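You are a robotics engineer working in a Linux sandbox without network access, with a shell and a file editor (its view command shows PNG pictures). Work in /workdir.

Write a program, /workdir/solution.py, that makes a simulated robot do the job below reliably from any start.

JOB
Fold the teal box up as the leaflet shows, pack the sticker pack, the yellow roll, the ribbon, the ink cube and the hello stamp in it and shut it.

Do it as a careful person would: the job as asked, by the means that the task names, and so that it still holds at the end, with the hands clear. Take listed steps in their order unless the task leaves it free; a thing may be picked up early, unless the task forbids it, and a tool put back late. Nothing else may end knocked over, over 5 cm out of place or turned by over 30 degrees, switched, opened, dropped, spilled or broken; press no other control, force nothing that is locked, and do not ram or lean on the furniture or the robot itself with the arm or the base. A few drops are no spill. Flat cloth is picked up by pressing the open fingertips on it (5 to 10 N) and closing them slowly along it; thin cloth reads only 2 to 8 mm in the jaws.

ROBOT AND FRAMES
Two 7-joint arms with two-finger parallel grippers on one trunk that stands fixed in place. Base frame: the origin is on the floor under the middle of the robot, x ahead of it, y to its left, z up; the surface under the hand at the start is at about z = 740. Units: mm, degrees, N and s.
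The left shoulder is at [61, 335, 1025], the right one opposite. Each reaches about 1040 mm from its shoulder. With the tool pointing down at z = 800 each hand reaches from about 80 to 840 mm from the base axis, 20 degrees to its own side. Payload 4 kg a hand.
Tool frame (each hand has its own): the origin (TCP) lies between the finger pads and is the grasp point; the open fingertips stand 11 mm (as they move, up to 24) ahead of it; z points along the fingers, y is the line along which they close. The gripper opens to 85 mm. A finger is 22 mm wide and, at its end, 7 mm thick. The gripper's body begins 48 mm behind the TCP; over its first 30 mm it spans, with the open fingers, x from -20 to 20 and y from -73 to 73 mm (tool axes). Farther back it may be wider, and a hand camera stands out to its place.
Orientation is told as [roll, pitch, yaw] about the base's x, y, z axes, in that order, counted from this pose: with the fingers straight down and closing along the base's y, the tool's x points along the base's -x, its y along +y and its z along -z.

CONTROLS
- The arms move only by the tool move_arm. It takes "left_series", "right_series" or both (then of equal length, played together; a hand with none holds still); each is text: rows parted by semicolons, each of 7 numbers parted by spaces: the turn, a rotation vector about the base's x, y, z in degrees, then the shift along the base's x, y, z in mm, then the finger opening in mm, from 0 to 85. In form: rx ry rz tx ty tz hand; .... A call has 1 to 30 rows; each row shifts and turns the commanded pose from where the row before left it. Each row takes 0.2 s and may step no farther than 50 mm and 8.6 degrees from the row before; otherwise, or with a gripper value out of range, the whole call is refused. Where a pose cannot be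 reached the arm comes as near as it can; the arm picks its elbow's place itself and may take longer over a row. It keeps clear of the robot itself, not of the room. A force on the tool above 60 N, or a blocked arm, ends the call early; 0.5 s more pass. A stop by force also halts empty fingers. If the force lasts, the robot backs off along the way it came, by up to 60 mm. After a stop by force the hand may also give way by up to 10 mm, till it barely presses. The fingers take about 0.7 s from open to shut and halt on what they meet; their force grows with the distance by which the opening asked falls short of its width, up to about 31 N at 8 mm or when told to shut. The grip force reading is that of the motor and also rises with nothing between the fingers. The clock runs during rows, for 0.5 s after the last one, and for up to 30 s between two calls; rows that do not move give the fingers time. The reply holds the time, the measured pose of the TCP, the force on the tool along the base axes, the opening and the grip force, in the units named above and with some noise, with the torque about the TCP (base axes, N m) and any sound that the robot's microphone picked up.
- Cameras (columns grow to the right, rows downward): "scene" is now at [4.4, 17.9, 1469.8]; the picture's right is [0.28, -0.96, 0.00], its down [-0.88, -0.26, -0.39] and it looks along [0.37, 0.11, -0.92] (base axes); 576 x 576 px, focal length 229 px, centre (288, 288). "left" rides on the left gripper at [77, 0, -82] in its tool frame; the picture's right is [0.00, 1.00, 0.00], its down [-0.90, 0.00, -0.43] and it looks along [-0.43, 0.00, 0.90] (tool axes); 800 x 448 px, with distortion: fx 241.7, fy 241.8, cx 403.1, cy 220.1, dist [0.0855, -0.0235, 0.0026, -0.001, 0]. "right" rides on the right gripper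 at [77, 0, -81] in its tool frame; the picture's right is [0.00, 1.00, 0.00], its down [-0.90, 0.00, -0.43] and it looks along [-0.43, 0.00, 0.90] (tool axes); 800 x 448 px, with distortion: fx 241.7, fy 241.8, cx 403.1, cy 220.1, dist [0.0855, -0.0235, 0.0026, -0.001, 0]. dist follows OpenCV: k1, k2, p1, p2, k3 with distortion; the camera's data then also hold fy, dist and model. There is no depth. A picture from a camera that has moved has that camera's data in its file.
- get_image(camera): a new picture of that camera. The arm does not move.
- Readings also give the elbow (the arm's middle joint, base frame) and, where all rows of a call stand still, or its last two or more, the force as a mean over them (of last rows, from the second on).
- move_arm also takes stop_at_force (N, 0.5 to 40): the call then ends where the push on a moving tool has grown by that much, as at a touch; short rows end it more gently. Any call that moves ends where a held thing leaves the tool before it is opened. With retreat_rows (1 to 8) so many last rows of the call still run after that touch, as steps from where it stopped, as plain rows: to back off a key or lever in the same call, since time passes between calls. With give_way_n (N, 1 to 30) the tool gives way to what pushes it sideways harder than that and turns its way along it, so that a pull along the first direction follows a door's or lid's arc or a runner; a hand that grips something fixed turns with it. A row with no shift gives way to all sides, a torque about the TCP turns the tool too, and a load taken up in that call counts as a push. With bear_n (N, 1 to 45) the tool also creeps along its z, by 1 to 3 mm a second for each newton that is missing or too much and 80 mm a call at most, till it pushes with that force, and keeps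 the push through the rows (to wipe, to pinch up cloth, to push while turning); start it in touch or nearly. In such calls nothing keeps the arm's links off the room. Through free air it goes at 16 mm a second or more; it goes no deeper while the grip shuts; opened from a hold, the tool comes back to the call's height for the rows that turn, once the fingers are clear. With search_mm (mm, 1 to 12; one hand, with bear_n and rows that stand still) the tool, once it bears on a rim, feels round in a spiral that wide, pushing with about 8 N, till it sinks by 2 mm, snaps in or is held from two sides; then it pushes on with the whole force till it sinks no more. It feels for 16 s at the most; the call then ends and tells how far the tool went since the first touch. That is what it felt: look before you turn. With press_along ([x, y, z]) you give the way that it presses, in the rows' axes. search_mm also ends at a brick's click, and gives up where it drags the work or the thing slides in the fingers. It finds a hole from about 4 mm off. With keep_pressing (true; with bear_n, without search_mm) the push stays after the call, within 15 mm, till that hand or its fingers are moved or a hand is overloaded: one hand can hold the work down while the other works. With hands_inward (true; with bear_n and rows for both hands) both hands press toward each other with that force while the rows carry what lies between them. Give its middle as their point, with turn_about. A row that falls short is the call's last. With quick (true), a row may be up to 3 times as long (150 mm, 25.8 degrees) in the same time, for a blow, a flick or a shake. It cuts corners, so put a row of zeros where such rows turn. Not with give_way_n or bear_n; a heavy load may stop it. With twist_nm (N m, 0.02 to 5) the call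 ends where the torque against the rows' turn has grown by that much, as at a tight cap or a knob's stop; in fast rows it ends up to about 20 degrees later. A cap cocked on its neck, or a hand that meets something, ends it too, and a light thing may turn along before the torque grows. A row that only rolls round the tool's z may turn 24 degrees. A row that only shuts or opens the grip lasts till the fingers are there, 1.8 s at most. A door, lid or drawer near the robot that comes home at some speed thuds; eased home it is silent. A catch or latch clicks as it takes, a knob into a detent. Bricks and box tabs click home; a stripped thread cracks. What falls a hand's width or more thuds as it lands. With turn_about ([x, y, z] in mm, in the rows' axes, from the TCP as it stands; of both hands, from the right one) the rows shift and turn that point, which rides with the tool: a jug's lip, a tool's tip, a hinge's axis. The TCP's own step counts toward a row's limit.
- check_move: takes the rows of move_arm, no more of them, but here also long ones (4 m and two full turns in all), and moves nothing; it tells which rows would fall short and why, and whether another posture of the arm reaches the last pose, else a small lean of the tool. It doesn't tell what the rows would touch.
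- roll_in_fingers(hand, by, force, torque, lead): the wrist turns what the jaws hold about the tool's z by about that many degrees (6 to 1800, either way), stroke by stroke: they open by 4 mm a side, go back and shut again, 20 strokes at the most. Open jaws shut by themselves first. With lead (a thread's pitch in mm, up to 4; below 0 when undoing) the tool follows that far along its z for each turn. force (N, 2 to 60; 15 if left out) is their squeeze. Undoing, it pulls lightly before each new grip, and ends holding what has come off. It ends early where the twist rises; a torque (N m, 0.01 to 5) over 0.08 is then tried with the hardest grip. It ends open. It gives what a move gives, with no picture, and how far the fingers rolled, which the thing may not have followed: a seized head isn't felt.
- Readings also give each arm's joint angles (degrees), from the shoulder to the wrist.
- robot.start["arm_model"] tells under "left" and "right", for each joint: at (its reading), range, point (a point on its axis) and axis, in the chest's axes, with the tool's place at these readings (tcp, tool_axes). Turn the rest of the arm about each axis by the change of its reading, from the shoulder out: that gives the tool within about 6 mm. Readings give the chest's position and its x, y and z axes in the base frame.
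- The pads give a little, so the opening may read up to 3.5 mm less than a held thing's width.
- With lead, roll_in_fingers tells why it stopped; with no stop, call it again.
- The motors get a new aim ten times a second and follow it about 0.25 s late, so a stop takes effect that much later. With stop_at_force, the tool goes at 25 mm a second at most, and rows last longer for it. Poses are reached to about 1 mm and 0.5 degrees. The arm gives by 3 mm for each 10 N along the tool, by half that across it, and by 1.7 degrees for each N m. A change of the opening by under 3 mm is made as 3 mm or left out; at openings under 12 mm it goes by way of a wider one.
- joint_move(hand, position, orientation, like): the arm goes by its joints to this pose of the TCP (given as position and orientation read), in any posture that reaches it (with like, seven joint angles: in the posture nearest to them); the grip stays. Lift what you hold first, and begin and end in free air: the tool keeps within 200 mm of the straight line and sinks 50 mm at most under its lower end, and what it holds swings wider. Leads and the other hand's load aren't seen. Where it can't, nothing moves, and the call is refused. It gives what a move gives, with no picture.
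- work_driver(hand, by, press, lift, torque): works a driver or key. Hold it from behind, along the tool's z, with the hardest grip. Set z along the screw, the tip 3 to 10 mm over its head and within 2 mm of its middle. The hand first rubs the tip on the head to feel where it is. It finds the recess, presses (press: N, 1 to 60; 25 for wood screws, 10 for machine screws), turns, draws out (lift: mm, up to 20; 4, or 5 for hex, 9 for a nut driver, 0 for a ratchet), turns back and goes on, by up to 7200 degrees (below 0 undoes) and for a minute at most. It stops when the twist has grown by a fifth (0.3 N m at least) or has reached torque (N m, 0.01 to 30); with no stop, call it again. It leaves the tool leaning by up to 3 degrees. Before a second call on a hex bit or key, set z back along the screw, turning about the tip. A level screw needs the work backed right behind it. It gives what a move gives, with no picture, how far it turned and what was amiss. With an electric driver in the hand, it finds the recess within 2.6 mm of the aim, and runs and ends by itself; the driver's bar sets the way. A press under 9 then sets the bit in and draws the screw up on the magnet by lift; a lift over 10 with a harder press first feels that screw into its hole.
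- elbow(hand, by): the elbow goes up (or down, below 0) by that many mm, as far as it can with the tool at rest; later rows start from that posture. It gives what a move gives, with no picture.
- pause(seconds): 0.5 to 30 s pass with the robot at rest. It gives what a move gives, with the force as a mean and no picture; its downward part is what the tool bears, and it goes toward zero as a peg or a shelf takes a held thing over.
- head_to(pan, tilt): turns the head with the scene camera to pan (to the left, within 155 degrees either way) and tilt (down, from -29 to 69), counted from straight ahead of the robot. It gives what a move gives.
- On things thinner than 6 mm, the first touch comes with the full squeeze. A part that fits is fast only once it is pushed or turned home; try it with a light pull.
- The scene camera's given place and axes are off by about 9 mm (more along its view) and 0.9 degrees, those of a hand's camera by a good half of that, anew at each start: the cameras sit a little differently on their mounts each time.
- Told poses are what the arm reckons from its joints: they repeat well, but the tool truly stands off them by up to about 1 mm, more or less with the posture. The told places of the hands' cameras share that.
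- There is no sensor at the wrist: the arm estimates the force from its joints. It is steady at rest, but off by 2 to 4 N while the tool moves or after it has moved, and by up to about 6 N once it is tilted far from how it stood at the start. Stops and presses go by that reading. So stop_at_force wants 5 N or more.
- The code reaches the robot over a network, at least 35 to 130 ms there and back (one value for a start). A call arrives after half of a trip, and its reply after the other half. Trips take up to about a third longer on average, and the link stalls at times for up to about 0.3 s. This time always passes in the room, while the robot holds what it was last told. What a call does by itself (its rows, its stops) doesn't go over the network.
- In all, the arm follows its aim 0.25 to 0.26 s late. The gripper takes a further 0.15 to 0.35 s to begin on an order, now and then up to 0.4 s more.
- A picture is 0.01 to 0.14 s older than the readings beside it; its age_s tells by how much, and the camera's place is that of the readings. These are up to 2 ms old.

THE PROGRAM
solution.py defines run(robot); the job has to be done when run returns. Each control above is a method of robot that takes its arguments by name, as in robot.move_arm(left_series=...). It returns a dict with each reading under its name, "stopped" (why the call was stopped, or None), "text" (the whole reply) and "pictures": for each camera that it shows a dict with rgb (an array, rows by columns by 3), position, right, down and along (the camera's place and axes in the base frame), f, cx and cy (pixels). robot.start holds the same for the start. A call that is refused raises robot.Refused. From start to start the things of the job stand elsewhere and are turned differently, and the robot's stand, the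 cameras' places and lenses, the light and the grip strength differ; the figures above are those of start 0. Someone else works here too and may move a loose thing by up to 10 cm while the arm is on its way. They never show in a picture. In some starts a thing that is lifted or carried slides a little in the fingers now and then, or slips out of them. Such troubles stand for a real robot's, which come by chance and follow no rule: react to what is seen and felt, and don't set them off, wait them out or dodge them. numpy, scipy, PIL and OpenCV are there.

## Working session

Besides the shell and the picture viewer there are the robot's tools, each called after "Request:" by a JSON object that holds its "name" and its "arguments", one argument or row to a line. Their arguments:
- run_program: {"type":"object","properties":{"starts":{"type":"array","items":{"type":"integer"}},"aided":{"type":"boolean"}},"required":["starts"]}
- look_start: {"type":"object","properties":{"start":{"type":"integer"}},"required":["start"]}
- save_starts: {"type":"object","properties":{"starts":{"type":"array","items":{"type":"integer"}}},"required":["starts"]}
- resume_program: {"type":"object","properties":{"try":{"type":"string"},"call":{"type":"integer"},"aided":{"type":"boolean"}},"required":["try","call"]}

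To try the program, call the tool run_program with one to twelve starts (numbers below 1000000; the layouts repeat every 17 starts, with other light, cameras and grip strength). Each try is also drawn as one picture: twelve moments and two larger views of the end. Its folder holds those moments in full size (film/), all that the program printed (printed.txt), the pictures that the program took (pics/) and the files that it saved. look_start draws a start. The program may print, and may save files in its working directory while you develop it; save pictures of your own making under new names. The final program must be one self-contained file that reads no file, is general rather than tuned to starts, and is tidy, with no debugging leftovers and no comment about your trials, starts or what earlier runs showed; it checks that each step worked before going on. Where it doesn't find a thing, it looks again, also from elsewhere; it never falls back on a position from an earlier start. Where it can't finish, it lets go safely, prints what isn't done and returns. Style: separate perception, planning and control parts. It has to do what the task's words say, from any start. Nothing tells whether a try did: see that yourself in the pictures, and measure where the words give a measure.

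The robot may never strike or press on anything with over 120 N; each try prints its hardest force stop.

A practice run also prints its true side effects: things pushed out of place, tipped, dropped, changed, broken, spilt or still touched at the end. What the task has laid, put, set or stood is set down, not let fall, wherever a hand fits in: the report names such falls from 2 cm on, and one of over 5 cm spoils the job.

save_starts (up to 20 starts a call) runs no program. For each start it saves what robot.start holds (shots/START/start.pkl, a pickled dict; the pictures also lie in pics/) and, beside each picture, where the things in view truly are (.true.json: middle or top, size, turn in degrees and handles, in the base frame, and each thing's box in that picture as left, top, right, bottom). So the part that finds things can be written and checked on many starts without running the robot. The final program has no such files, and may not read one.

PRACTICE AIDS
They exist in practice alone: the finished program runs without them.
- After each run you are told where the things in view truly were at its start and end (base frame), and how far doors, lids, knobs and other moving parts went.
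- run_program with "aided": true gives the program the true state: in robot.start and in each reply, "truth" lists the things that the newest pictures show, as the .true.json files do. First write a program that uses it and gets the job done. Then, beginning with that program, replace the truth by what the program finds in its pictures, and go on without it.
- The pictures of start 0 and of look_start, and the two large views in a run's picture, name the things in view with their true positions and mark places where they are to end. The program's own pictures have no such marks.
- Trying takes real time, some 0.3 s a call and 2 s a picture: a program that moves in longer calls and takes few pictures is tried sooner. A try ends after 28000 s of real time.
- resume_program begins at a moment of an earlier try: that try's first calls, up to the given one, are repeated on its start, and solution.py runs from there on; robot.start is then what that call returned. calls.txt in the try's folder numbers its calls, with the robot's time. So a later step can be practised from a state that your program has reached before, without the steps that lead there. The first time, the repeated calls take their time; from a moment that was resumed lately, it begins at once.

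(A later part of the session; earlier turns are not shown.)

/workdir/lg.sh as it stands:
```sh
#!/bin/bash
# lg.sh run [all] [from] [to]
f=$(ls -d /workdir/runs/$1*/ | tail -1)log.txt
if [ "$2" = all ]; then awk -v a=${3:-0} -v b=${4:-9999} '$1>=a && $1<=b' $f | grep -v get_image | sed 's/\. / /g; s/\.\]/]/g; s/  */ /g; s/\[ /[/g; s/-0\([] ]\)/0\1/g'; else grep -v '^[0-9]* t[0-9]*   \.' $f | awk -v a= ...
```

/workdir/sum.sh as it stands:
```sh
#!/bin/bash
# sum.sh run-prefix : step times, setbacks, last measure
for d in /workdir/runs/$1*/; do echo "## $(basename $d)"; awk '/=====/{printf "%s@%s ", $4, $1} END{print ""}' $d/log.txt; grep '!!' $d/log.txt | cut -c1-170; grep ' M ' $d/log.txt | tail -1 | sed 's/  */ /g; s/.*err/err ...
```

```bash
cd /workdir; ./sum.sh 055; ./lg.sh 055_start18 all 296 345 | cut -c1-200
```

```text
## 055_start110
0@0 1@11 2@63 3@109 4@143 5@160 6@218 7@229 8@245 9@261 10@276 11@291 12@306 
327 t729 !! done t=729
err [-1. -2.7 0.2] fs 90/89 ns 92/89 ffe 81/90 fbe 87/89 nfe 83/90 nbe 88/89 front 88/89 rim 78/80 inner 97/99 back 87/88 lid 90/92 flap 86/88 fw 94/92 nw 102/99
## 055_start18
0@0 1@11 2@64 3@110 4@167 5@185 6@243 7@254 8@270 9@285 10@300 11@461 12@476 
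333 t705 !! packing the ink cube: it is not to be seen
357 t740 !! packing the ink cube: it is not to be seen
387 t820 !! packing the ink cube: it was not found at close range
418 t906 !! packing the ink cube: it was not found at close range
455 t984 !! packing the ink cube: it is not to be seen
497 t1064 !! shutting the lid: the box is not where it was
537 t1185 !! Stopped at shutting the box the box was lost from sight
err [ 50.3 -216.2 5.2] fs 86/89 ns 89/89 ffe 84/90 fbe 87/88 nfe 85/90 nbe 86/88 front 88/89 rim 81/81 inner 97/98 back 73/41 lid 0/0 flap 62/48 fw 99/99 nw 92/91
## 055_start36
0@0 1@11 2@64 3@110 
237 t556 !! Stopped at the front wall locking the front wall did not work
err [0.2 1.2 0.3] fs 86/86 ns 86/85 ffe 86/90 fbe 91/91 nfe 88/86 nbe 89/87 front 56/52 rim 52/36 inner 72/72
## 055_start54
0@0 1@11 2@63 3@110 4@141 5@159 6@224 7@235 8@252 9@282 10@297 11@312 12@346 
258 t579 !! packing the yellow roll: it is not between the fingers
320 t693 !! packing the hello stamp: it slipped out of the fingers
367 t784 !! done t=784
err [-2. -0.5 -0.1] fs 90/89 ns 92/89 ffe 83/90 fbe 85/90 nfe 88/90 nbe 89/90 front 89/89 rim 80/82 inner 97/98 back 87/88 lid 97/93 flap 86/87 fw 92/91 nw 94/92
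## 055_start73
0@0 1@11 2@63 3@109 4@142 5@159 6@215 7@226 8@242 9@257 10@272 11@287 12@302 
323 t711 !! done t=711
err [ 0.2 -0.6 0.4] fs 91/89 ns 92/89 ffe 84/90 fbe 87/90 nfe 84/90 nbe 87/90 front 89/89 rim 82/81 inner 97/98 back 88/88 lid 91/92 flap 86/88 fw 99/99 nw 95/91
## 055_start92
0@0 1@11 2@64 3@100 4@134 5@152 6@224 7@235 
274 t626 !! packing the sticker pack: there is no room to take it
284 t653 !! packing the sticker pack: there is no room to take it
294 t682 !! packing the sticker pack: there is no room to take it
304 t711 !! packing the sticker pack: there is no room to take it
314 t738 !! packing the sticker pack: there is no room to take it
324 t764 !! packing the sticker pack: there is no room to take it
330 t783 !! Stopped at packing the sticker pack the sticker pack could not be packed
err [ 0.5 1.3 -0.2] fs 90/89 ns 88/89 ffe 85/90 fbe 86/86 nfe 84/90 nbe 88/87 front 91/89 rim 80/80 inner 97/99 back 40/39 flap 50/51 fw 98/99 nw 100/99
296 t645 place 1707 l [42 -33 33] F[0 0 4] w42.1 r [-41 -322 259] F[-2 -1 1] w0.0 front=89.4 rim=80.5 inner=98.5 
297 t646 unload 1714 l [43 -34 31] F[0 0 0] w48.9 r [-40 -322 259] F[-1 -1 1] w0.0 front=89.4 rim=80.5 inner=98.5 
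298 t648 unload 1715 l [42 -33 90] F[0 0 -1] w48.9 r [-40 -322 259] F[-1 -1 1] w0.0 front=89.4 rim=80.5 inner=98.5 
299 t650 reach_over 1401 l [-46 0 150] F[-1 -1 0] w85.3 r [-40 -322 259] F[-1 -1 1] w0.0 front=89.4 rim=80.5 inner=98.5 
300 t650 M 0.90 all 0.90 [414.4 -236.7 1.2] err [-0.6 2.3 0.2] fs 91/89 ns 89/89 ffe 84/90 fbe 87/88 nfe 83/90 nbe 87/87 front 92/89 rim 82/80 inner 97/98 back 39/40 flap 47/48 fw 99/100 nw 91/91
300 t650 T left ribbon [47.4 -33 -1.2] e[-1.5 1.3 0 ] roll [41 32.2 -1.2] e[-2.3 0.4 0 ] pack [-32.7 24.4 0.3] e[-1.8 1.1 0.5]
300 t650 ===== 10 packing the ink cube
301 t656 reach_over 1401 l [245 334 104] F[0 -1 0] w55.1 r [-40 -323 259] F[0 -2 0] w0.0 front=89.4 rim=80.5 inner=98.5 
302 t656 T left cube [244.5 334 -88.2] e[-1.9 -0.7 1 ]
303 t658 reach_over 1398 l [244 334 104] F[1 0 0] w55.1 r [-40 -323 259] F[0 -2 0] w0.0 front=89.4 rim=80.5 inner=98.5 
304 t659 pick 1689 l [243 334 59] F[-1 0 0] w55.1 r [-40 -323 259] F[0 -2 0] w0.0 front=89.4 rim=80.5 inner=98.5 
305 t661 pick 1690 l [244 334 31] F[0 -1 0] w55.1 r [-40 -323 259] F[0 -2 0] w0.0 front=89.4 rim=80.5 inner=98.5 
306 t663 pick 1692 l [244 334 31] F[0 -1 0] w32.7 r [-40 -323 259] F[-1 -2 0] w0.0 front=89.4 rim=80.5 inner=98.5 
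307 t664 place 1700 l [243 334 68] F[1 0 -1] w32.7 r [-40 -323 259] F[0 -2 0] w0.0 front=89.4 rim=80.5 inner=98.5 
308 t669 place 1701 l [-53 -38 86] F[1 0 -1] w32.7 r [-40 -323 259] F[-2 -2 -1] w0.0 front=89.4 rim=80.5 inner=98.5 
309 t669 M 0.77 all 0.77 [414.9 -237.2 1 ] err [-0.1 1.8 0 ] fs 91/89 ns 88/89 ffe 84/90 fbe 87/88 nfe 83/90 nbe 87/87 front 93/89 rim 82/80 inner 97/98 back 39/40 flap 47/48 fw 99/100 nw 91/91
310 t671 place 1706 l [-52 -39 86] F[-1 0 0] w32.7 r [-40 -322 259] F[-2 -2 -1] w0.0 front=89.4 rim=80.5 inner=98.5 
311 t673 place 1707 l [-51 -39 34] F[0 1 2] w32.7 r [-40 -322 259] F[-2 -2 -1] w0.0 front=89.4 rim=80.5 inner=98.5 
312 t675 unload 1714 l [-52 -39 32] F[0 -1 -1] w40.0 r [-40 -322 259] F[-2 -2 0] w0.0 front=89.4 rim=80.5 inner=98.5 
313 t676 unload 1715 l [-52 -38 90] F[0 0 -2] w40.0 r [-40 -322 259] F[-2 -2 0] w0.0 front=89.4 rim=80.5 inner=98.5 
314 t678 reach_over 1401 l [-46 0 150] F[0 0 -2] w85.3 r [-40 -322 259] F[-2 -1 0] w0.0 front=89.4 rim=80.5 inner=98.5 
315 t678 M 0.90 all 0.90 [414.1 -237.2 1.2] err [-0.9 1.8 0.2] fs 91/89 ns 89/89 ffe 84/90 fbe 87/88 nfe 83/90 nbe 87/87 front 91/89 rim 82/80 inner 97/98 back 39/40 flap 47/48 fw 99/100 nw 91/91
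315 t678 T left ribbon [47.5 -33 -1.2] e[-1.7 0.8 0 ] roll [41.2 32.5 -1.2] e[-2.5 0.2 0 ] pack [-32.6 24.4 0.3] e[-2 0.5 0.5]
316 t680 reach_over 1398 l [-46 0 150] F[0 -1 0] w85.3 r [-40 -322 259] F[-2 -1 0] w0.0 front=89.4 rim=80.5 inner=98.5 
317 t680 M 0.90 all 0.90 [414.1 -237.1 1.2] err [-0.9 1.9 0.2] fs 91/89 ns 88/89 ffe 84/90 fbe 87/88 nfe 83/90 nbe 87/87 front 91/89 rim 82/80 inner 97/98 back 40/40 flap 47/48 fw 99/100 nw 91/91
317 t680 T left ribbon [47.7 -32.9 -1.2] e[-1.6 0.9 0 ] roll [41.3 32.6 -1.2] e[-2.2 0.3 0 ] pack [-32.3 24.9 0.3] e[-1.7 1.1 0.5]
318 t686 reach_over 1401 l [-19 797 259] F[0 0 0] w85.3 r [-40 -322 259] F[-1 -1 0] w0.0 front=89.4 rim=80.5 inner=98.5 
319 t686 T scene ribbon [51.7 -34 -1.2] e[2.5 -0.1 0 ] roll [45.8 32.4 -1.2] e[2.3 0.1 0 ] pack [-28.4 23.5 3.3] e[2.2 -0.3 3.5] stamp [-4.2 439.3 -5.7] e[-0.1 0 -4.5]
320 t688 head_to {'pan': 0, 'tilt': 62} pic 73
321 t688 T scene ribbon [51.4 -32.9 -1.2] e[2.2 1 0 ] roll [46.5 33.3 -1.2] e[2.9 1.1 0 ] pack [-27.6 24.3 1.8] e[3 0.6 2 ] stamp [-6.2 439.3 -5.7] e[-2.1 0 -4.5]
322 t690 head_to {'pan': -25, 'tilt': 60} pic 74
323 t690 T scene ribbon [50.6 -32.9 -1.2] e[1.4 1 0 ] roll [44.9 31.4 -1.2] e[1.4 -0.8 0 ] pack [-30.5 23.8 3.3] e[0.2 0 3.5] stamp [-6.1 437.6 -5.7] e[-2 -1.7 -4.5]
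324 t693 head_to {'pan': 25, 'tilt': 60} pic 75
325 t693 T scene ribbon [51.2 -32.5 -1.2] e[2 1.4 0 ] roll [47 33.1 -1.2] e[3.4 1 0 ] pack [-28.2 24.3 3.3] e[2.4 0.6 3.5] stamp [-5.5 440.3 -5.7] e[-1.4 1 -4.5]
326 t695 head_to {'pan': 0, 'tilt': 62} pic 76
327 t695 T scene ribbon [50.6 -32.6 -1.2] e[1.4 1.3 0 ] roll [45.1 33.3 -1.2] e[1.5 1.1 0 ] pack [-29.6 24.2 1.8] e[1 0.4 2 ] stamp [-5.4 439.1 -5.7] e[-1.3 -0.2 -4.5]
328 t699 reach_over 1401 l [-30 237 229] F[0 0 -2] w85.3 r [-40 -322 259] F[-2 0 0] w0.0 front=89.4 rim=80.5 inner=98.5 
329 t699 T left ribbon [48.6 -31.7 -1.2] e[-0.7 2.2 0 ] roll [42.2 30.6 -1.2] e[-1.3 -1.6 0 ] pack [-32.4 23.2 0.3] e[-1.8 -0.6 0.5] stamp [-7.2 438.8 -1.2] e[-3.1 -0.6 0 ]
330 t702 reach_over 1401 l [-26 436 230] F[-1 1 -1] w85.3 r [-40 -322 259] F[-3 1 0] w0.0 front=89.4 rim=80.5 inner=98.5 
331 t702 T left ribbon [104.6 674.1 -1.2] e[40.9 709 0 ] stamp [-4.6 439.1 0.3] e[-0.5 -0.3 1.5]
332 t705 reach_over 1401 l [-22 637 230] F[-1 0 -1] w85.3 r [-40 -322 259] F[-2 1 1] w0.0 front=89.4 rim=80.5 inner=98.5 
333 t705 T left stamp [-4.8 439.6 0.3] e[-0.7 0.2 1.5]
333 t705 !! packing the ink cube: it is not to be seen
334 t709 travel 1392 l [-1 148 200] F[-1 0 0] w0.0 r [0 -170 200] F[-2 -1 1] w0.0 front=89.4 rim=80.5 inner=98.5 
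336 t709 M 0.74 0.83 all 0.81 [414.7 -238.3 1.2] err [-0.3 0.7 0.2] fs 89/89 ns 89/89 ffe 85/90 fbe 88/88 nfe 84/90 nbe 88/87 front 91/89 rim 82/80 inner 97/98 back 39/40 flap 48/48 fw 98/100 nw 89/91
337 t712 reach_over 1401 l [-2 150 200] F[-1 -1 0] w0.0 r [-42 -321 260] F[-2 0 -1] w0.0 front=89.4 rim=80.5 inner=98.5 
338 t714 reach_over 1401 l [-47 -1 149] F[-1 1 -1] w85.3 r [-42 -321 260] F[-2 1 -1] w0.0 front=89.4 rim=80.5 inner=98.5 
339 t714 M 0.89 all 0.89 [414.1 -237.2 1.2] err [-0.9 1.8 0.2] fs 90/89 ns 89/89 ffe 85/90 fbe 87/88 nfe 84/90 nbe 86/87 front 91/89 rim 82/80 inner 97/98 back 39/40 flap 48/48 fw 98/100 nw 91/91
339 t714 T left ribbon [47.6 -32.9 -1.2] e[-1.7 0.9 0 ] roll [41.3 32.6 -1.2] e[-2.3 0.3 0 ] pack [-32.7 24.5 0.3] e[-2.1 0.7 0.5]
340 t716 reach_over 1398 l [-46 -1 150] F[0 -1 -1] w85.3 r [-41 -322 260] F[-2 1 -1] w0.0 front=89.4 rim=80.5 inner=98.5 
341 t716 M 0.89 all 0.89 [414 -237 1.2] err [-1 2 0.2] fs 91/89 ns 89/89 ffe 85/90 fbe 87/88 nfe 84/90 nbe 86/87 front 91/89 rim 82/80 inner 97/98 back 39/40 flap 48/48 fw 98/100 nw 91/91
341 t716 T left ribbon [47.6 -33 -1.2] e[-1.8 1.1 0 ] roll [41.2 32.5 -1.2] e[-2.5 0.4 0 ] pack [-32.6 24.4 0.3] e[-2.1 0.7 0.5]
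342 t721 reach_over 1401 l [-19 796 260] F[-1 0 -1] w85.3 r [-41 -322 260] F[-2 0 0] w0.0 front=89.4 rim=80.5 inner=98.5 
343 t721 T scene ribbon [51 -33 -1.2] e[1.6 1.1 0 ] roll [45.3 33.1 -1.2] e[1.6 1.1 0 ] pack [-29.5 24 0.3] e[1 0.5 0.5] stamp [-5.1 439.1 -5.7] e[-1.2 -0.1 -4.5]
344 t723 head_to {'pan': 0, 'tilt': 62} pic 85
345 t723 T scene ribbon [50.9 -33 -1.2] e[1.5 1.1 0 ] roll [45.5 33.2 -1.2] e[1.8 1.2 0 ] pack [-29.5 24 1.8] e[1 0.4 2 ] stamp [-5.3 439.1 -5.7] e[-1.4 -0.1 -4.5]
```

```bash
cd /workdir; ./lg.sh 055_start92 all 235 276 | sed 's/front=.*inner=[0-9.]*//; s/ fs .*//' | cut -c1-200; cat dev/reg.py; cat dev/lib.py
```

```text
235 t544 M 0.58 0.61 all 0.61 [442.8 -232.8 0.6] err [-0.2 -1.8 -0.4]
235 t544 ===== 7 packing the sticker pack
236 t548 reach_over 1401 l [0 80 130] F[0 0 -1] w0.0 r [-66 -327 260] F[1 -1 1] w0.0  
237 t554 reach_over 1401 l [91 324 104] F[2 -1 -1] w72.0 r [-66 -326 260] F[1 -1 1] w0.0  
238 t554 T left ribbon [-59.5 468.4 -0.6] e[-0.2 1 0 ] cube [125.7 222.6 -45.6] e[-0.7 1.1 0 ] roll [12 289.7 -0.6] e[-0.1 1.1 0 ] pack [89.6 323.6 71.4] e[-0.8 -0.3 1 ] stamp [167.5 417.7 -81.6] e[0.
239 t556 reach_over 1398 l [91 324 104] F[1 -1 -1] w72.0 r [-66 -326 260] F[1 -1 1] w0.0  
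240 t557 pick 1689 l [90 323 56] F[2 -2 1] w72.5 r [-66 -326 260] F[1 -1 1] w0.0  
241 t559 pick 1690 l [90 324 28] F[2 0 0] w72.0 r [-66 -326 260] F[1 -1 0] w0.0  
242 t561 pick 1692 l [90 324 28] F[2 0 0] w49.2 r [-66 -326 260] F[1 -1 1] w0.0  
243 t562 place 1700 l [90 323 64] F[1 0 -1] w49.2 r [-66 -326 260] F[1 -1 1] w0.0  
244 t565 place 1701 l [-30 25 83] F[1 0 0] w49.2 r [-66 -327 260] F[1 0 1] w0.0  
245 t565 M 0.63 all 0.63 [443.2 -231.1 0.7] err [0.2 -0.1 -0.3]
246 t567 place 1706 l [-30 25 83] F[1 0 0] w49.2 r [-67 -328 260] F[1 0 1] w0.0  
247 t570 place 1707 l [-30 25 31] F[1 -1 0] w49.2 r [-67 -328 260] F[1 0 0] w0.0  stopped in row 6 (left hand): the force on the tool changed by as much as was asked; the commanded pose now lies on th
248 t572 unload 1714 l [-30 25 31] F[1 -1 0] w57.2 r [-67 -328 260] F[1 0 1] w0.0  
249 t573 unload 1715 l [-30 25 90] F[2 -1 0] w57.2 r [-67 -328 260] F[1 0 1] w0.0  
250 t579 reach_over 1401 l [-44 -1 151] F[2 -1 1] w85.2 r [-67 -328 260] F[1 0 1] w0.0  
251 t579 M 0.84 all 0.84 [445.7 -229.3 0.6] err [2.7 1.7 -0.4]
251 t579 T left
252 t581 reach_over 1398 l [-45 -1 150] F[2 -2 0] w85.2 r [-69 -330 260] F[1 0 1] w0.0  
253 t581 M 0.86 all 0.86 [444.7 -229.6 0.7] err [1.7 1.4 -0.3]
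253 t581 T left
254 t587 reach_over 1401 l [-54 790 260] F[1 -1 0] w85.2 r [-69 -329 260] F[1 0 1] w0.0  
255 t587 T scene ribbon [-57.2 464.7 -0.7] e[2.4 0.3 0 ] cube [126.9 217.2 -45.7] e[1.8 -0.7 0 ] roll [12.7 285.6 -0.7] e[1.7 0.2 0 ] pack [-32.6 23.5 0.8] e[-0.2 -0.5 0.5] stamp [169.1 412.6 -86.2] e
256 t595 reach_over 1401 l [-32 24 104] F[1 -1 -1] w60.0 r [-69 -330 260] F[1 0 1] w0.0  
257 t595 T left pack [-30.9 24.8 0.8] e[1.4 0.8 0.5]
258 t597 reach_over 1398 l [-30 25 104] F[1 -1 -1] w60.0 r [-69 -330 260] F[1 0 1] w0.0  
259 t598 pick 1689 l [-30 25 59] F[1 0 0] w60.0 r [-69 -330 260] F[1 0 1] w0.0  
260 t600 pick 1690 l [-30 25 32] F[2 -1 0] w60.0 r [-69 -330 260] F[1 0 1] w0.0  
261 t602 pick 1692 l [-30 25 32] F[2 -1 1] w49.2 r [-69 -330 260] F[1 0 1] w0.0  
262 t603 place 1700 l [-30 25 84] F[2 -1 -1] w49.2 r [-69 -330 260] F[1 0 1] w0.0  
263 t605 place 1701 l [-30 25 84] F[2 -1 -1] w49.2 r [-69 -330 260] F[1 0 1] w0.0  
264 t605 M 0.79 all 0.79 [443.3 -228.5 0.6] err [0.3 2.5 -0.4]
265 t606 place 1706 l [-30 25 84] F[1 0 0] w49.2 r [-66 -331 260] F[1 0 1] w0.0  
266 t609 place 1707 l [-30 25 32] F[0 -1 1] w49.2 r [-67 -331 260] F[1 0 0] w0.0  
267 t611 unload 1714 l [-30 26 30] F[0 0 0] w57.2 r [-66 -331 260] F[1 0 1] w0.0  
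268 t612 unload 1715 l [-30 26 90] F[2 0 -1] w57.2 r [-66 -331 260] F[1 0 1] w0.0  
269 t618 reach_over 1401 l [-45 2 150] F[1 0 -1] w85.2 r [-66 -331 260] F[1 0 0] w0.0  
270 t618 M 0.88 all 0.88 [443.9 -229 0.7] err [0.9 2 -0.3]
270 t618 T left
271 t620 reach_over 1398 l [-44 1 150] F[1 0 -1] w85.2 r [-68 -330 260] F[1 0 0] w0.0  
272 t620 M 0.87 all 0.87 [443.8 -229.1 0.7] err [0.8 1.9 -0.3]
272 t620 T left
273 t626 reach_over 1401 l [-55 793 260] F[1 0 -1] w85.2 r [-68 -330 260] F[2 0 0] w0.0  
274 t626 T scene ribbon [-56.7 464.2 -0.7] e[2.3 0.4 0 ] cube [127.7 216.5 -47.2] e[1.8 -1 -1.5] roll [13.3 284.9 -0.7] e[1.6 0 0 ] pack [-32.2 25.6 0.8] e[0.3 -0.9 1.5] stamp [169.6 411.6 -81.7] e[2.
274 t626 !! packing the sticker pack: there is no room to take it
275 t640 travel 1392 l [-1 152 200] F[1 0 -2] w0.0 r [0 -170 200] F[2 0 1] w0.0  
exec(open('/workdir/dev/lib.py').read())
for run in sys.argv[1:]:
    S = pickle.load(open(rundir(run)+'states.pkl','rb')); P = _pics(run); k = 0; worst = 0
    for l in open(rundir(run)+'log.txt'):
        if l.split()[2:3] != ['T']: continue
        c = int(l.split()[0])
        if c not in P or S[c][2]['table'] is None or c < 20: continue
        k += 1
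        if k > 24: break
        s = S[c][2]; v = view(P[c], s['mounts']); box = Box(*s['box'])
        if os.path.exists(rundir(run)+'m%03d.pkl' % c): box = Box(*pickle.load(open(rundir(run)+'m%03d.pkl' % c, 'rb'))['out'])
        old = {m[0]: (np.array(m[1].split(), float), np.array(m[2].split(), float)) for m in re.findall(r'(\w+) \[([^\]]*)\] e\[([^\]]*)\]', l)}
        new = {n.split()[-1]: t for n, t in find_things(v, Table(*s['table']), box).items()} if v.camera == 'scene' else \
              {n.split()[-1]: t for n, t in find_things(v, Table(*s['table']), box, box[:2] if os.path.exists(rundir(run)+'m%03d.pkl' % c) or not old else box.to_base((*np.mean([o[0][:2] for o in old.values()], 0), 0))[:2]).items()}
        out = []
        for n, t in new.items():
            p = box.from_base((t.x, t.y, 0))[:2]
            if n not in old: out.append('+%s %s' % (n, p.round()))
            elif np.linalg.norm(p-old[n][0][:2]) > 1: out.append('%s err %s->%s' % (n, old[n][1][:2], (old[n][1][:2]+p-old[n][0][:2]).round(1)))
        out += ['-'+n for n in old if n not in new]
        if out: print(run, c, v.camera, *out)
import json, glob, os, sys, time, pickle
from PIL import Image
for _f in sorted(glob.glob('/workdir/src/p*.py')):
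    exec(compile(open(_f).read(), _f, 'exec'))
np.set_printoptions(suppress=True, precision=2, linewidth=200)
def pic(path):
    d = json.load(open(path.replace('.png', '.json'))); d['rgb'] = np.array(Image.open(path).convert('RGB')); return d
def view(path, mounts={}):
    cam = path[:-4].split('_')[-1]
    return View(cam, pic(path), mounts.get(cam))
def truth(n):
    out = {}
    for cam in ('left', 'right', 'scene'):
        for t in json.load(open('/workdir/shots/%d/pics/000_%s.true.json' % (n, cam)))['things']: out[t['name']] = t
    return out
def true_box(n):
    t = truth(n % 17)['teal box']; return Box(t['centre'][0], t['centre'][1], t['yaw'] % 360-180)
def overlay(v, box, sc=1, reach=4):
    im = cv2.resize(v.rgb.astype(np.uint8), None, fx=sc, fy=sc, interpolation=cv2.INTER_CUBIC)
    e = expected_edges(v, box); s = seen_edges(e, reach)
    for P, col in ((e.pixels, (255,0,0)), (s.pixels, (255,255,0))):
        for p in P: cv2.circle(im, tuple(int(round(((x+.5)*sc-.5)*16)) for x in p), 12, col, -1, cv2.LINE_AA, 4)
    return im
def save(ims, cols, name='m'):
    h = max(i.shape[0] for i in ims); w = max(i.shape[1] for i in ims)
    W = np.zeros((h*((len(ims)+cols-1)//cols), w*cols, 3), np.uint8)
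    for k, i in enumerate(ims): W[k//cols*h:k//cols*h+i.shape[0], k%cols*w:k%cols*w+i.shape[1]] = np.clip(i, 0, 255)
    Image.fromarray(W).save('/workdir/pics/%s.png' % name)
def rundir(run): return sorted(glob.glob('/workdir/runs/%s*/' % run))[-1]
def runpics(run): return sorted(f for f in glob.glob(rundir(run)+'pics/*.png') if not f.split('/')[-1].startswith('000'))
def measured(run, call):
    d = pickle.load(open(rundir(run)+'m%03d.pkl' % call, 'rb')); fs = runpics(run)
    d['views'] = [view(f, d['mounts']) for f in fs[d['npic']-len(d['cams']):d['npic']]]
    d['box'], d['out'] = Box(*d['box']), Box(*d['out']); return d
def _pics(run):
    fs = runpics(run); calls = [int(l.split()[0]) for l in open(rundir(run)+'log.txt') if ' get_image ' in l]
    return dict(zip(calls, fs[len(fs)-len(calls):]))
def measured(run, call):
    d = pickle.load(open(rundir(run)+'m%03d.pkl' % call, 'rb')); P = _pics(run)
    d['views'] = [view(P[c], d['mounts']) for c in range(call-len(d['cams'])+1, call+1)]
    d['box'], d['out'] = Box(*d['box']), Box(*d['out']); return d
def seen(run, call):
    s = pickle.load(open(rundir(run)+'states.pkl', 'rb'))[call][2]
    return view(_pics(run)[call], s['mounts']), Table(*s['table']), Box(*s['box'])
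```

```bash
cd /workdir; ls runs/049_start0 runs/055_start36 | head -40; grep -l "press_tabs_home" -r . --include=*.py 2>/dev/null | head; ./lg.sh 055_start36 all 110 140 | cut -c1-220
```

```text
runs/049_start0:
calls.txt
film
film.png
log.txt
m013.pkl
m020.pkl
m032.pkl
m042.pkl
m045.pkl
m050.pkl
m062.pkl
m067.pkl
m074.pkl
m079.pkl
m086.pkl
m091.pkl
m096.pkl
m101.pkl
m108.pkl
m121.pkl
m145.pkl
m148.pkl
m153.pkl
m160.pkl
m166.pkl
m173.pkl
m185.pkl
m192.pkl
m199.pkl
m212.pkl
m219.pkl
m232.pkl
m245.pkl
m258.pkl
m271.pkl
pics
printed.txt
solution.py
states.pkl
./runs/051_start0/solution.py
./runs/049_start4/solution.py
./runs/049_start0/solution.py
./runs/049_start10/solution.py
./runs/047_start0/solution.py
./runs/050_start0/solution.py
./runs/044_start0/solution.py
./runs/046_start0/solution.py
./runs/045_start0/solution.py
./runs/048_start0/solution.py
110 t238 M 0.81 0.60 all 0.77 [427.1 -236.6 -0.5] err [0.1 -0.6 0.5] fs 79/79 ns 80/79 ffe 85/86 fbe 94/91 nfe 85/86 nbe 91/88
110 t238 ===== 3 the front wall
111 t246 travel 1391 l [-55 113 125] F[0 -1 1] w0.0 r [1 -59 24] F[-2 1 36] w0.0 front=0.1 rim=-0.0 inner=-0.0 
112 t248 travel 1392 l [-1 154 125] F[0 -2 3] w60.8 r [1 -59 24] F[-2 1 36] w0.0 front=0.1 rim=-0.0 inner=-0.0 
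113 t249 crack 1469 l [-1 154 50] F[-1 -1 1] w60.8 r [1 -59 24] F[-2 1 36] w0.0 front=0.1 rim=-0.0 inner=-0.0 
114 t251 crack 1470 l [-1 154 34] F[0 -3 4] w60.3 r [1 -59 24] F[-2 1 36] w0.0 front=0.1 rim=-0.0 inner=-0.0 
115 t253 crack 1472 l [-1 148 21] F[-1 6 6] w62.0 r [1 -59 24] F[-2 1 36] w0.0 front=-0.0 rim=-0.0 inner=-0.0 
116 t255 crack 1473 l [-1 146 20] F[-4 20 11] w64.0 r [1 -59 24] F[-5 -13 37] w0.0 front=-0.0 rim=-0.0 inner=0.0 
117 t259 crack 1479 l [0 136 47] F[-2 21 13] w64.0 r [1 -59 24] F[-5 -13 37] w0.0 front=-0.2 rim=14.0 inner=23.6 
118 t261 crack 1480 l [-2 149 37] F[2 -1 1] w60.8 r [1 -60 24] F[-1 0 37] w0.0 front=1.1 rim=1.2 inner=8.4 
119 t266 act 1552 l [1 112 75] F[1 2 2] w61.2 r [1 -60 24] F[-1 0 36] w0.0 front=16.8 rim=18.4 inner=42.2 
120 t270 act 1553 l [1 32 69] F[-1 0 7] w62.0 r [1 -60 23] F[-1 0 36] w0.0 front=82.6 rim=17.7 inner=91.3 
121 t275 act 1554 l [0 120 124] F[1 -3 2] w60.8 r [1 -60 23] F[-1 0 37] w0.0 front=40.7 rim=7.3 inner=49.1 
123 t275 M 0.84 0.74 all 0.83 [428.3 -236 -0.8] err [0.3 1 0.2] fs 86/86 ns 86/85 ffe 86/125 fbe 93/91 nfe 86/86 nbe 91/88 front 36/41 rim 51/7 inner 9/49
124 t286 travel 1392 l [-42 169 125] F[1 -1 2] w40.7 r [0 -60 23] F[-1 0 37] w0.0 front=40.7 rim=7.3 inner=49.1 
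125 t288 act 1564 l [-42 169 63] F[-1 0 1] w40.7 r [0 -60 23] F[0 1 36] w0.0 front=40.7 rim=7.3 inner=49.1 
126 t294 act 1565 l [-42 65 59] F[1 2 7] w34.9 r [0 -60 23] F[0 1 36] w0.0 front=90.6 rim=16.9 inner=102.3 
127 t296 act 1567 l [-43 67 53] F[1 2 7] w29.5 r [1 -60 23] F[0 1 36] w0.0 front=90.6 rim=16.3 inner=115.8 
128 t297 act 1567 l [-43 69 51] F[-1 1 12] w26.0 r [1 -60 23] F[0 1 36] w0.0 front=90.4 rim=18.3 inner=120.7 
129 t299 act 1567 l [-43 72 47] F[-1 1 14] w21.6 r [1 -60 23] F[0 1 36] w0.0 front=90.4 rim=25.3 inner=125.1 
130 t300 act 1567 l [-43 74 42] F[0 3 17] w17.6 r [1 -60 23] F[0 1 36] w0.0 front=90.5 rim=37.6 inner=124.0 
131 t302 act 1567 l [-42 77 38] F[0 0 11] w10.8 r [1 -60 23] F[0 1 36] w0.0 front=90.6 rim=54.1 inner=122.0 
132 t304 rock_tabs_home 1576 l [-42 78 37] F[3 -4 1] w9.2 r [1 -60 23] F[0 1 37] w0.0 front=90.6 rim=57.5 inner=121.7 
133 t307 rock_tabs_home 1580 l [-42 78 37] F[1 -3 2] w9.2 r [1 -60 23] F[0 0 37] w0.0 front=90.6 rim=59.3 inner=120.1 
134 t309 rock_tabs_home 1581 l [-42 77 38] F[3 -4 3] w16.4 r [1 -60 23] F[0 0 37] w0.0 front=90.1 rim=52.8 inner=119.0 
135 t311 rock_tabs_home 1576 l [-43 78 37] F[2 -4 3] w9.2 r [1 -60 23] F[0 0 36] w0.0 front=90.6 rim=57.5 inner=121.7 
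136 t314 rock_tabs_home 1580 l [-42 77 37] F[1 -6 1] w9.2 r [1 -61 24] F[0 0 36] w0.0 front=90.6 rim=59.2 inner=120.2 
137 t315 rock_tabs_home 1581 l [-43 77 38] F[1 -4 0] w16.4 r [1 -60 24] F[0 0 36] w0.0 front=90.1 rim=53.7 inner=118.6 
138 t317 rock_tabs_home 1576 l [-42 77 37] F[2 -6 1] w9.2 r [1 -60 24] F[0 0 36] w0.0 front=90.6 rim=57.6 inner=121.7 
139 t320 rock_tabs_home 1580 l [-42 77 39] F[0 -5 4] w9.2 r [1 -61 24] F[1 -1 36] w0.0 front=90.6 rim=59.3 inner=120.1 
140 t323 rock_tabs_home 1581 l [-42 76 40] F[1 -4 2] w16.4 r [1 -61 24] F[1 0 36] w0.0 front=89.8 rim=53.9 inner=116.5 
```

```bash
cd /workdir; grep -n "RIM_PRESSER" runs/051_start0/solution.py; sed -n '/def roll_front/,/def fold_front/p' runs/051_start0/solution.py
```

```text
860:RIM_PRESSER = tips_at((44, 76.5, 48), (-180, 24, -5))
1565:        self.travel({RIGHT: RIM_PRESSER}, 105)
1566:        arms.settle(RIGHT, nudged(RIM_PRESSER, 0, 0, 6), step=20)
1568:        arms.go(RIGHT, nudged(RIM_PRESSER, 0, 0, -7), STILL, STILL, step=3)
1577:        arms.go(RIGHT, nudged(RIM_PRESSER, 0, 0, 12), step=6)
1578:        arms.go(RIGHT, above(RIM_PRESSER, 130), self.lookout(-90, 150, -180), STILL)
    def roll_front(self):
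        """Rolls the inner wall over the ears and presses its tabs into their slots."""
        def act(_):
            (start,), over, down = rolling_path()
            self.get_set(LEFT, start, HOLD_BACK, 125)
            self.arms.settle(LEFT, start, step=20)
            self.arms.go(LEFT, *over, STILL, STILL, step=6)
            for pose in down:
                self.arms.go(LEFT, pose, *[STILL] * 3, step=5)
            self.arms.go(LEFT, *[Pose(width=0)] * 5)
            if not 7 < self.arms.width(LEFT) < 11.5:
                raise Setback('the inner wall does not lie against the outer one')
            self.press_tabs_home()

        self.achieve('locking the front wall', lambda: self.box.angle('front') > 82 and self.box.angle('inner') > 85,
                     act, front_choices())

    def press_tabs_home(self):
        """One hand presses on the rim while the other squeezes and eases the wall, till it clicks."""
        arms, clicks = self.arms, self.arms.clicks + 2
        self.travel({RIGHT: RIM_PRESSER}, 105)
        arms.settle(RIGHT, nudged(RIM_PRESSER, 0, 0, 6), step=20)
        free = arms.force(RIGHT)
        arms.go(RIGHT, nudged(RIM_PRESSER, 0, 0, -7), STILL, STILL, step=3)
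        for force in (25, 25, 28, 28, 32, 32, 20):
            arms.shift(RIGHT, 0, 0, np.clip(((arms.force(RIGHT) - free)[2] - force) / 2, -6, 6), wait=1, step=3)
            arms.go(LEFT, *[Pose(width=13.5)] * 4)
            if arms.clicks >= clicks:
                break
            arms.go(LEFT, *[Pose(width=0)] * 6)
        arms.go(LEFT, *[Pose(width=40)] * 3, above(arms.aim(LEFT), 110), nudged(above(arms.aim(LEFT), 130), 0, 60, 0),
                step=20)
        arms.go(RIGHT, nudged(RIM_PRESSER, 0, 0, 12), step=6)
        arms.go(RIGHT, above(RIM_PRESSER, 130), self.lookout(-90, 150, -180), STILL)

    def fold_front(self):
```

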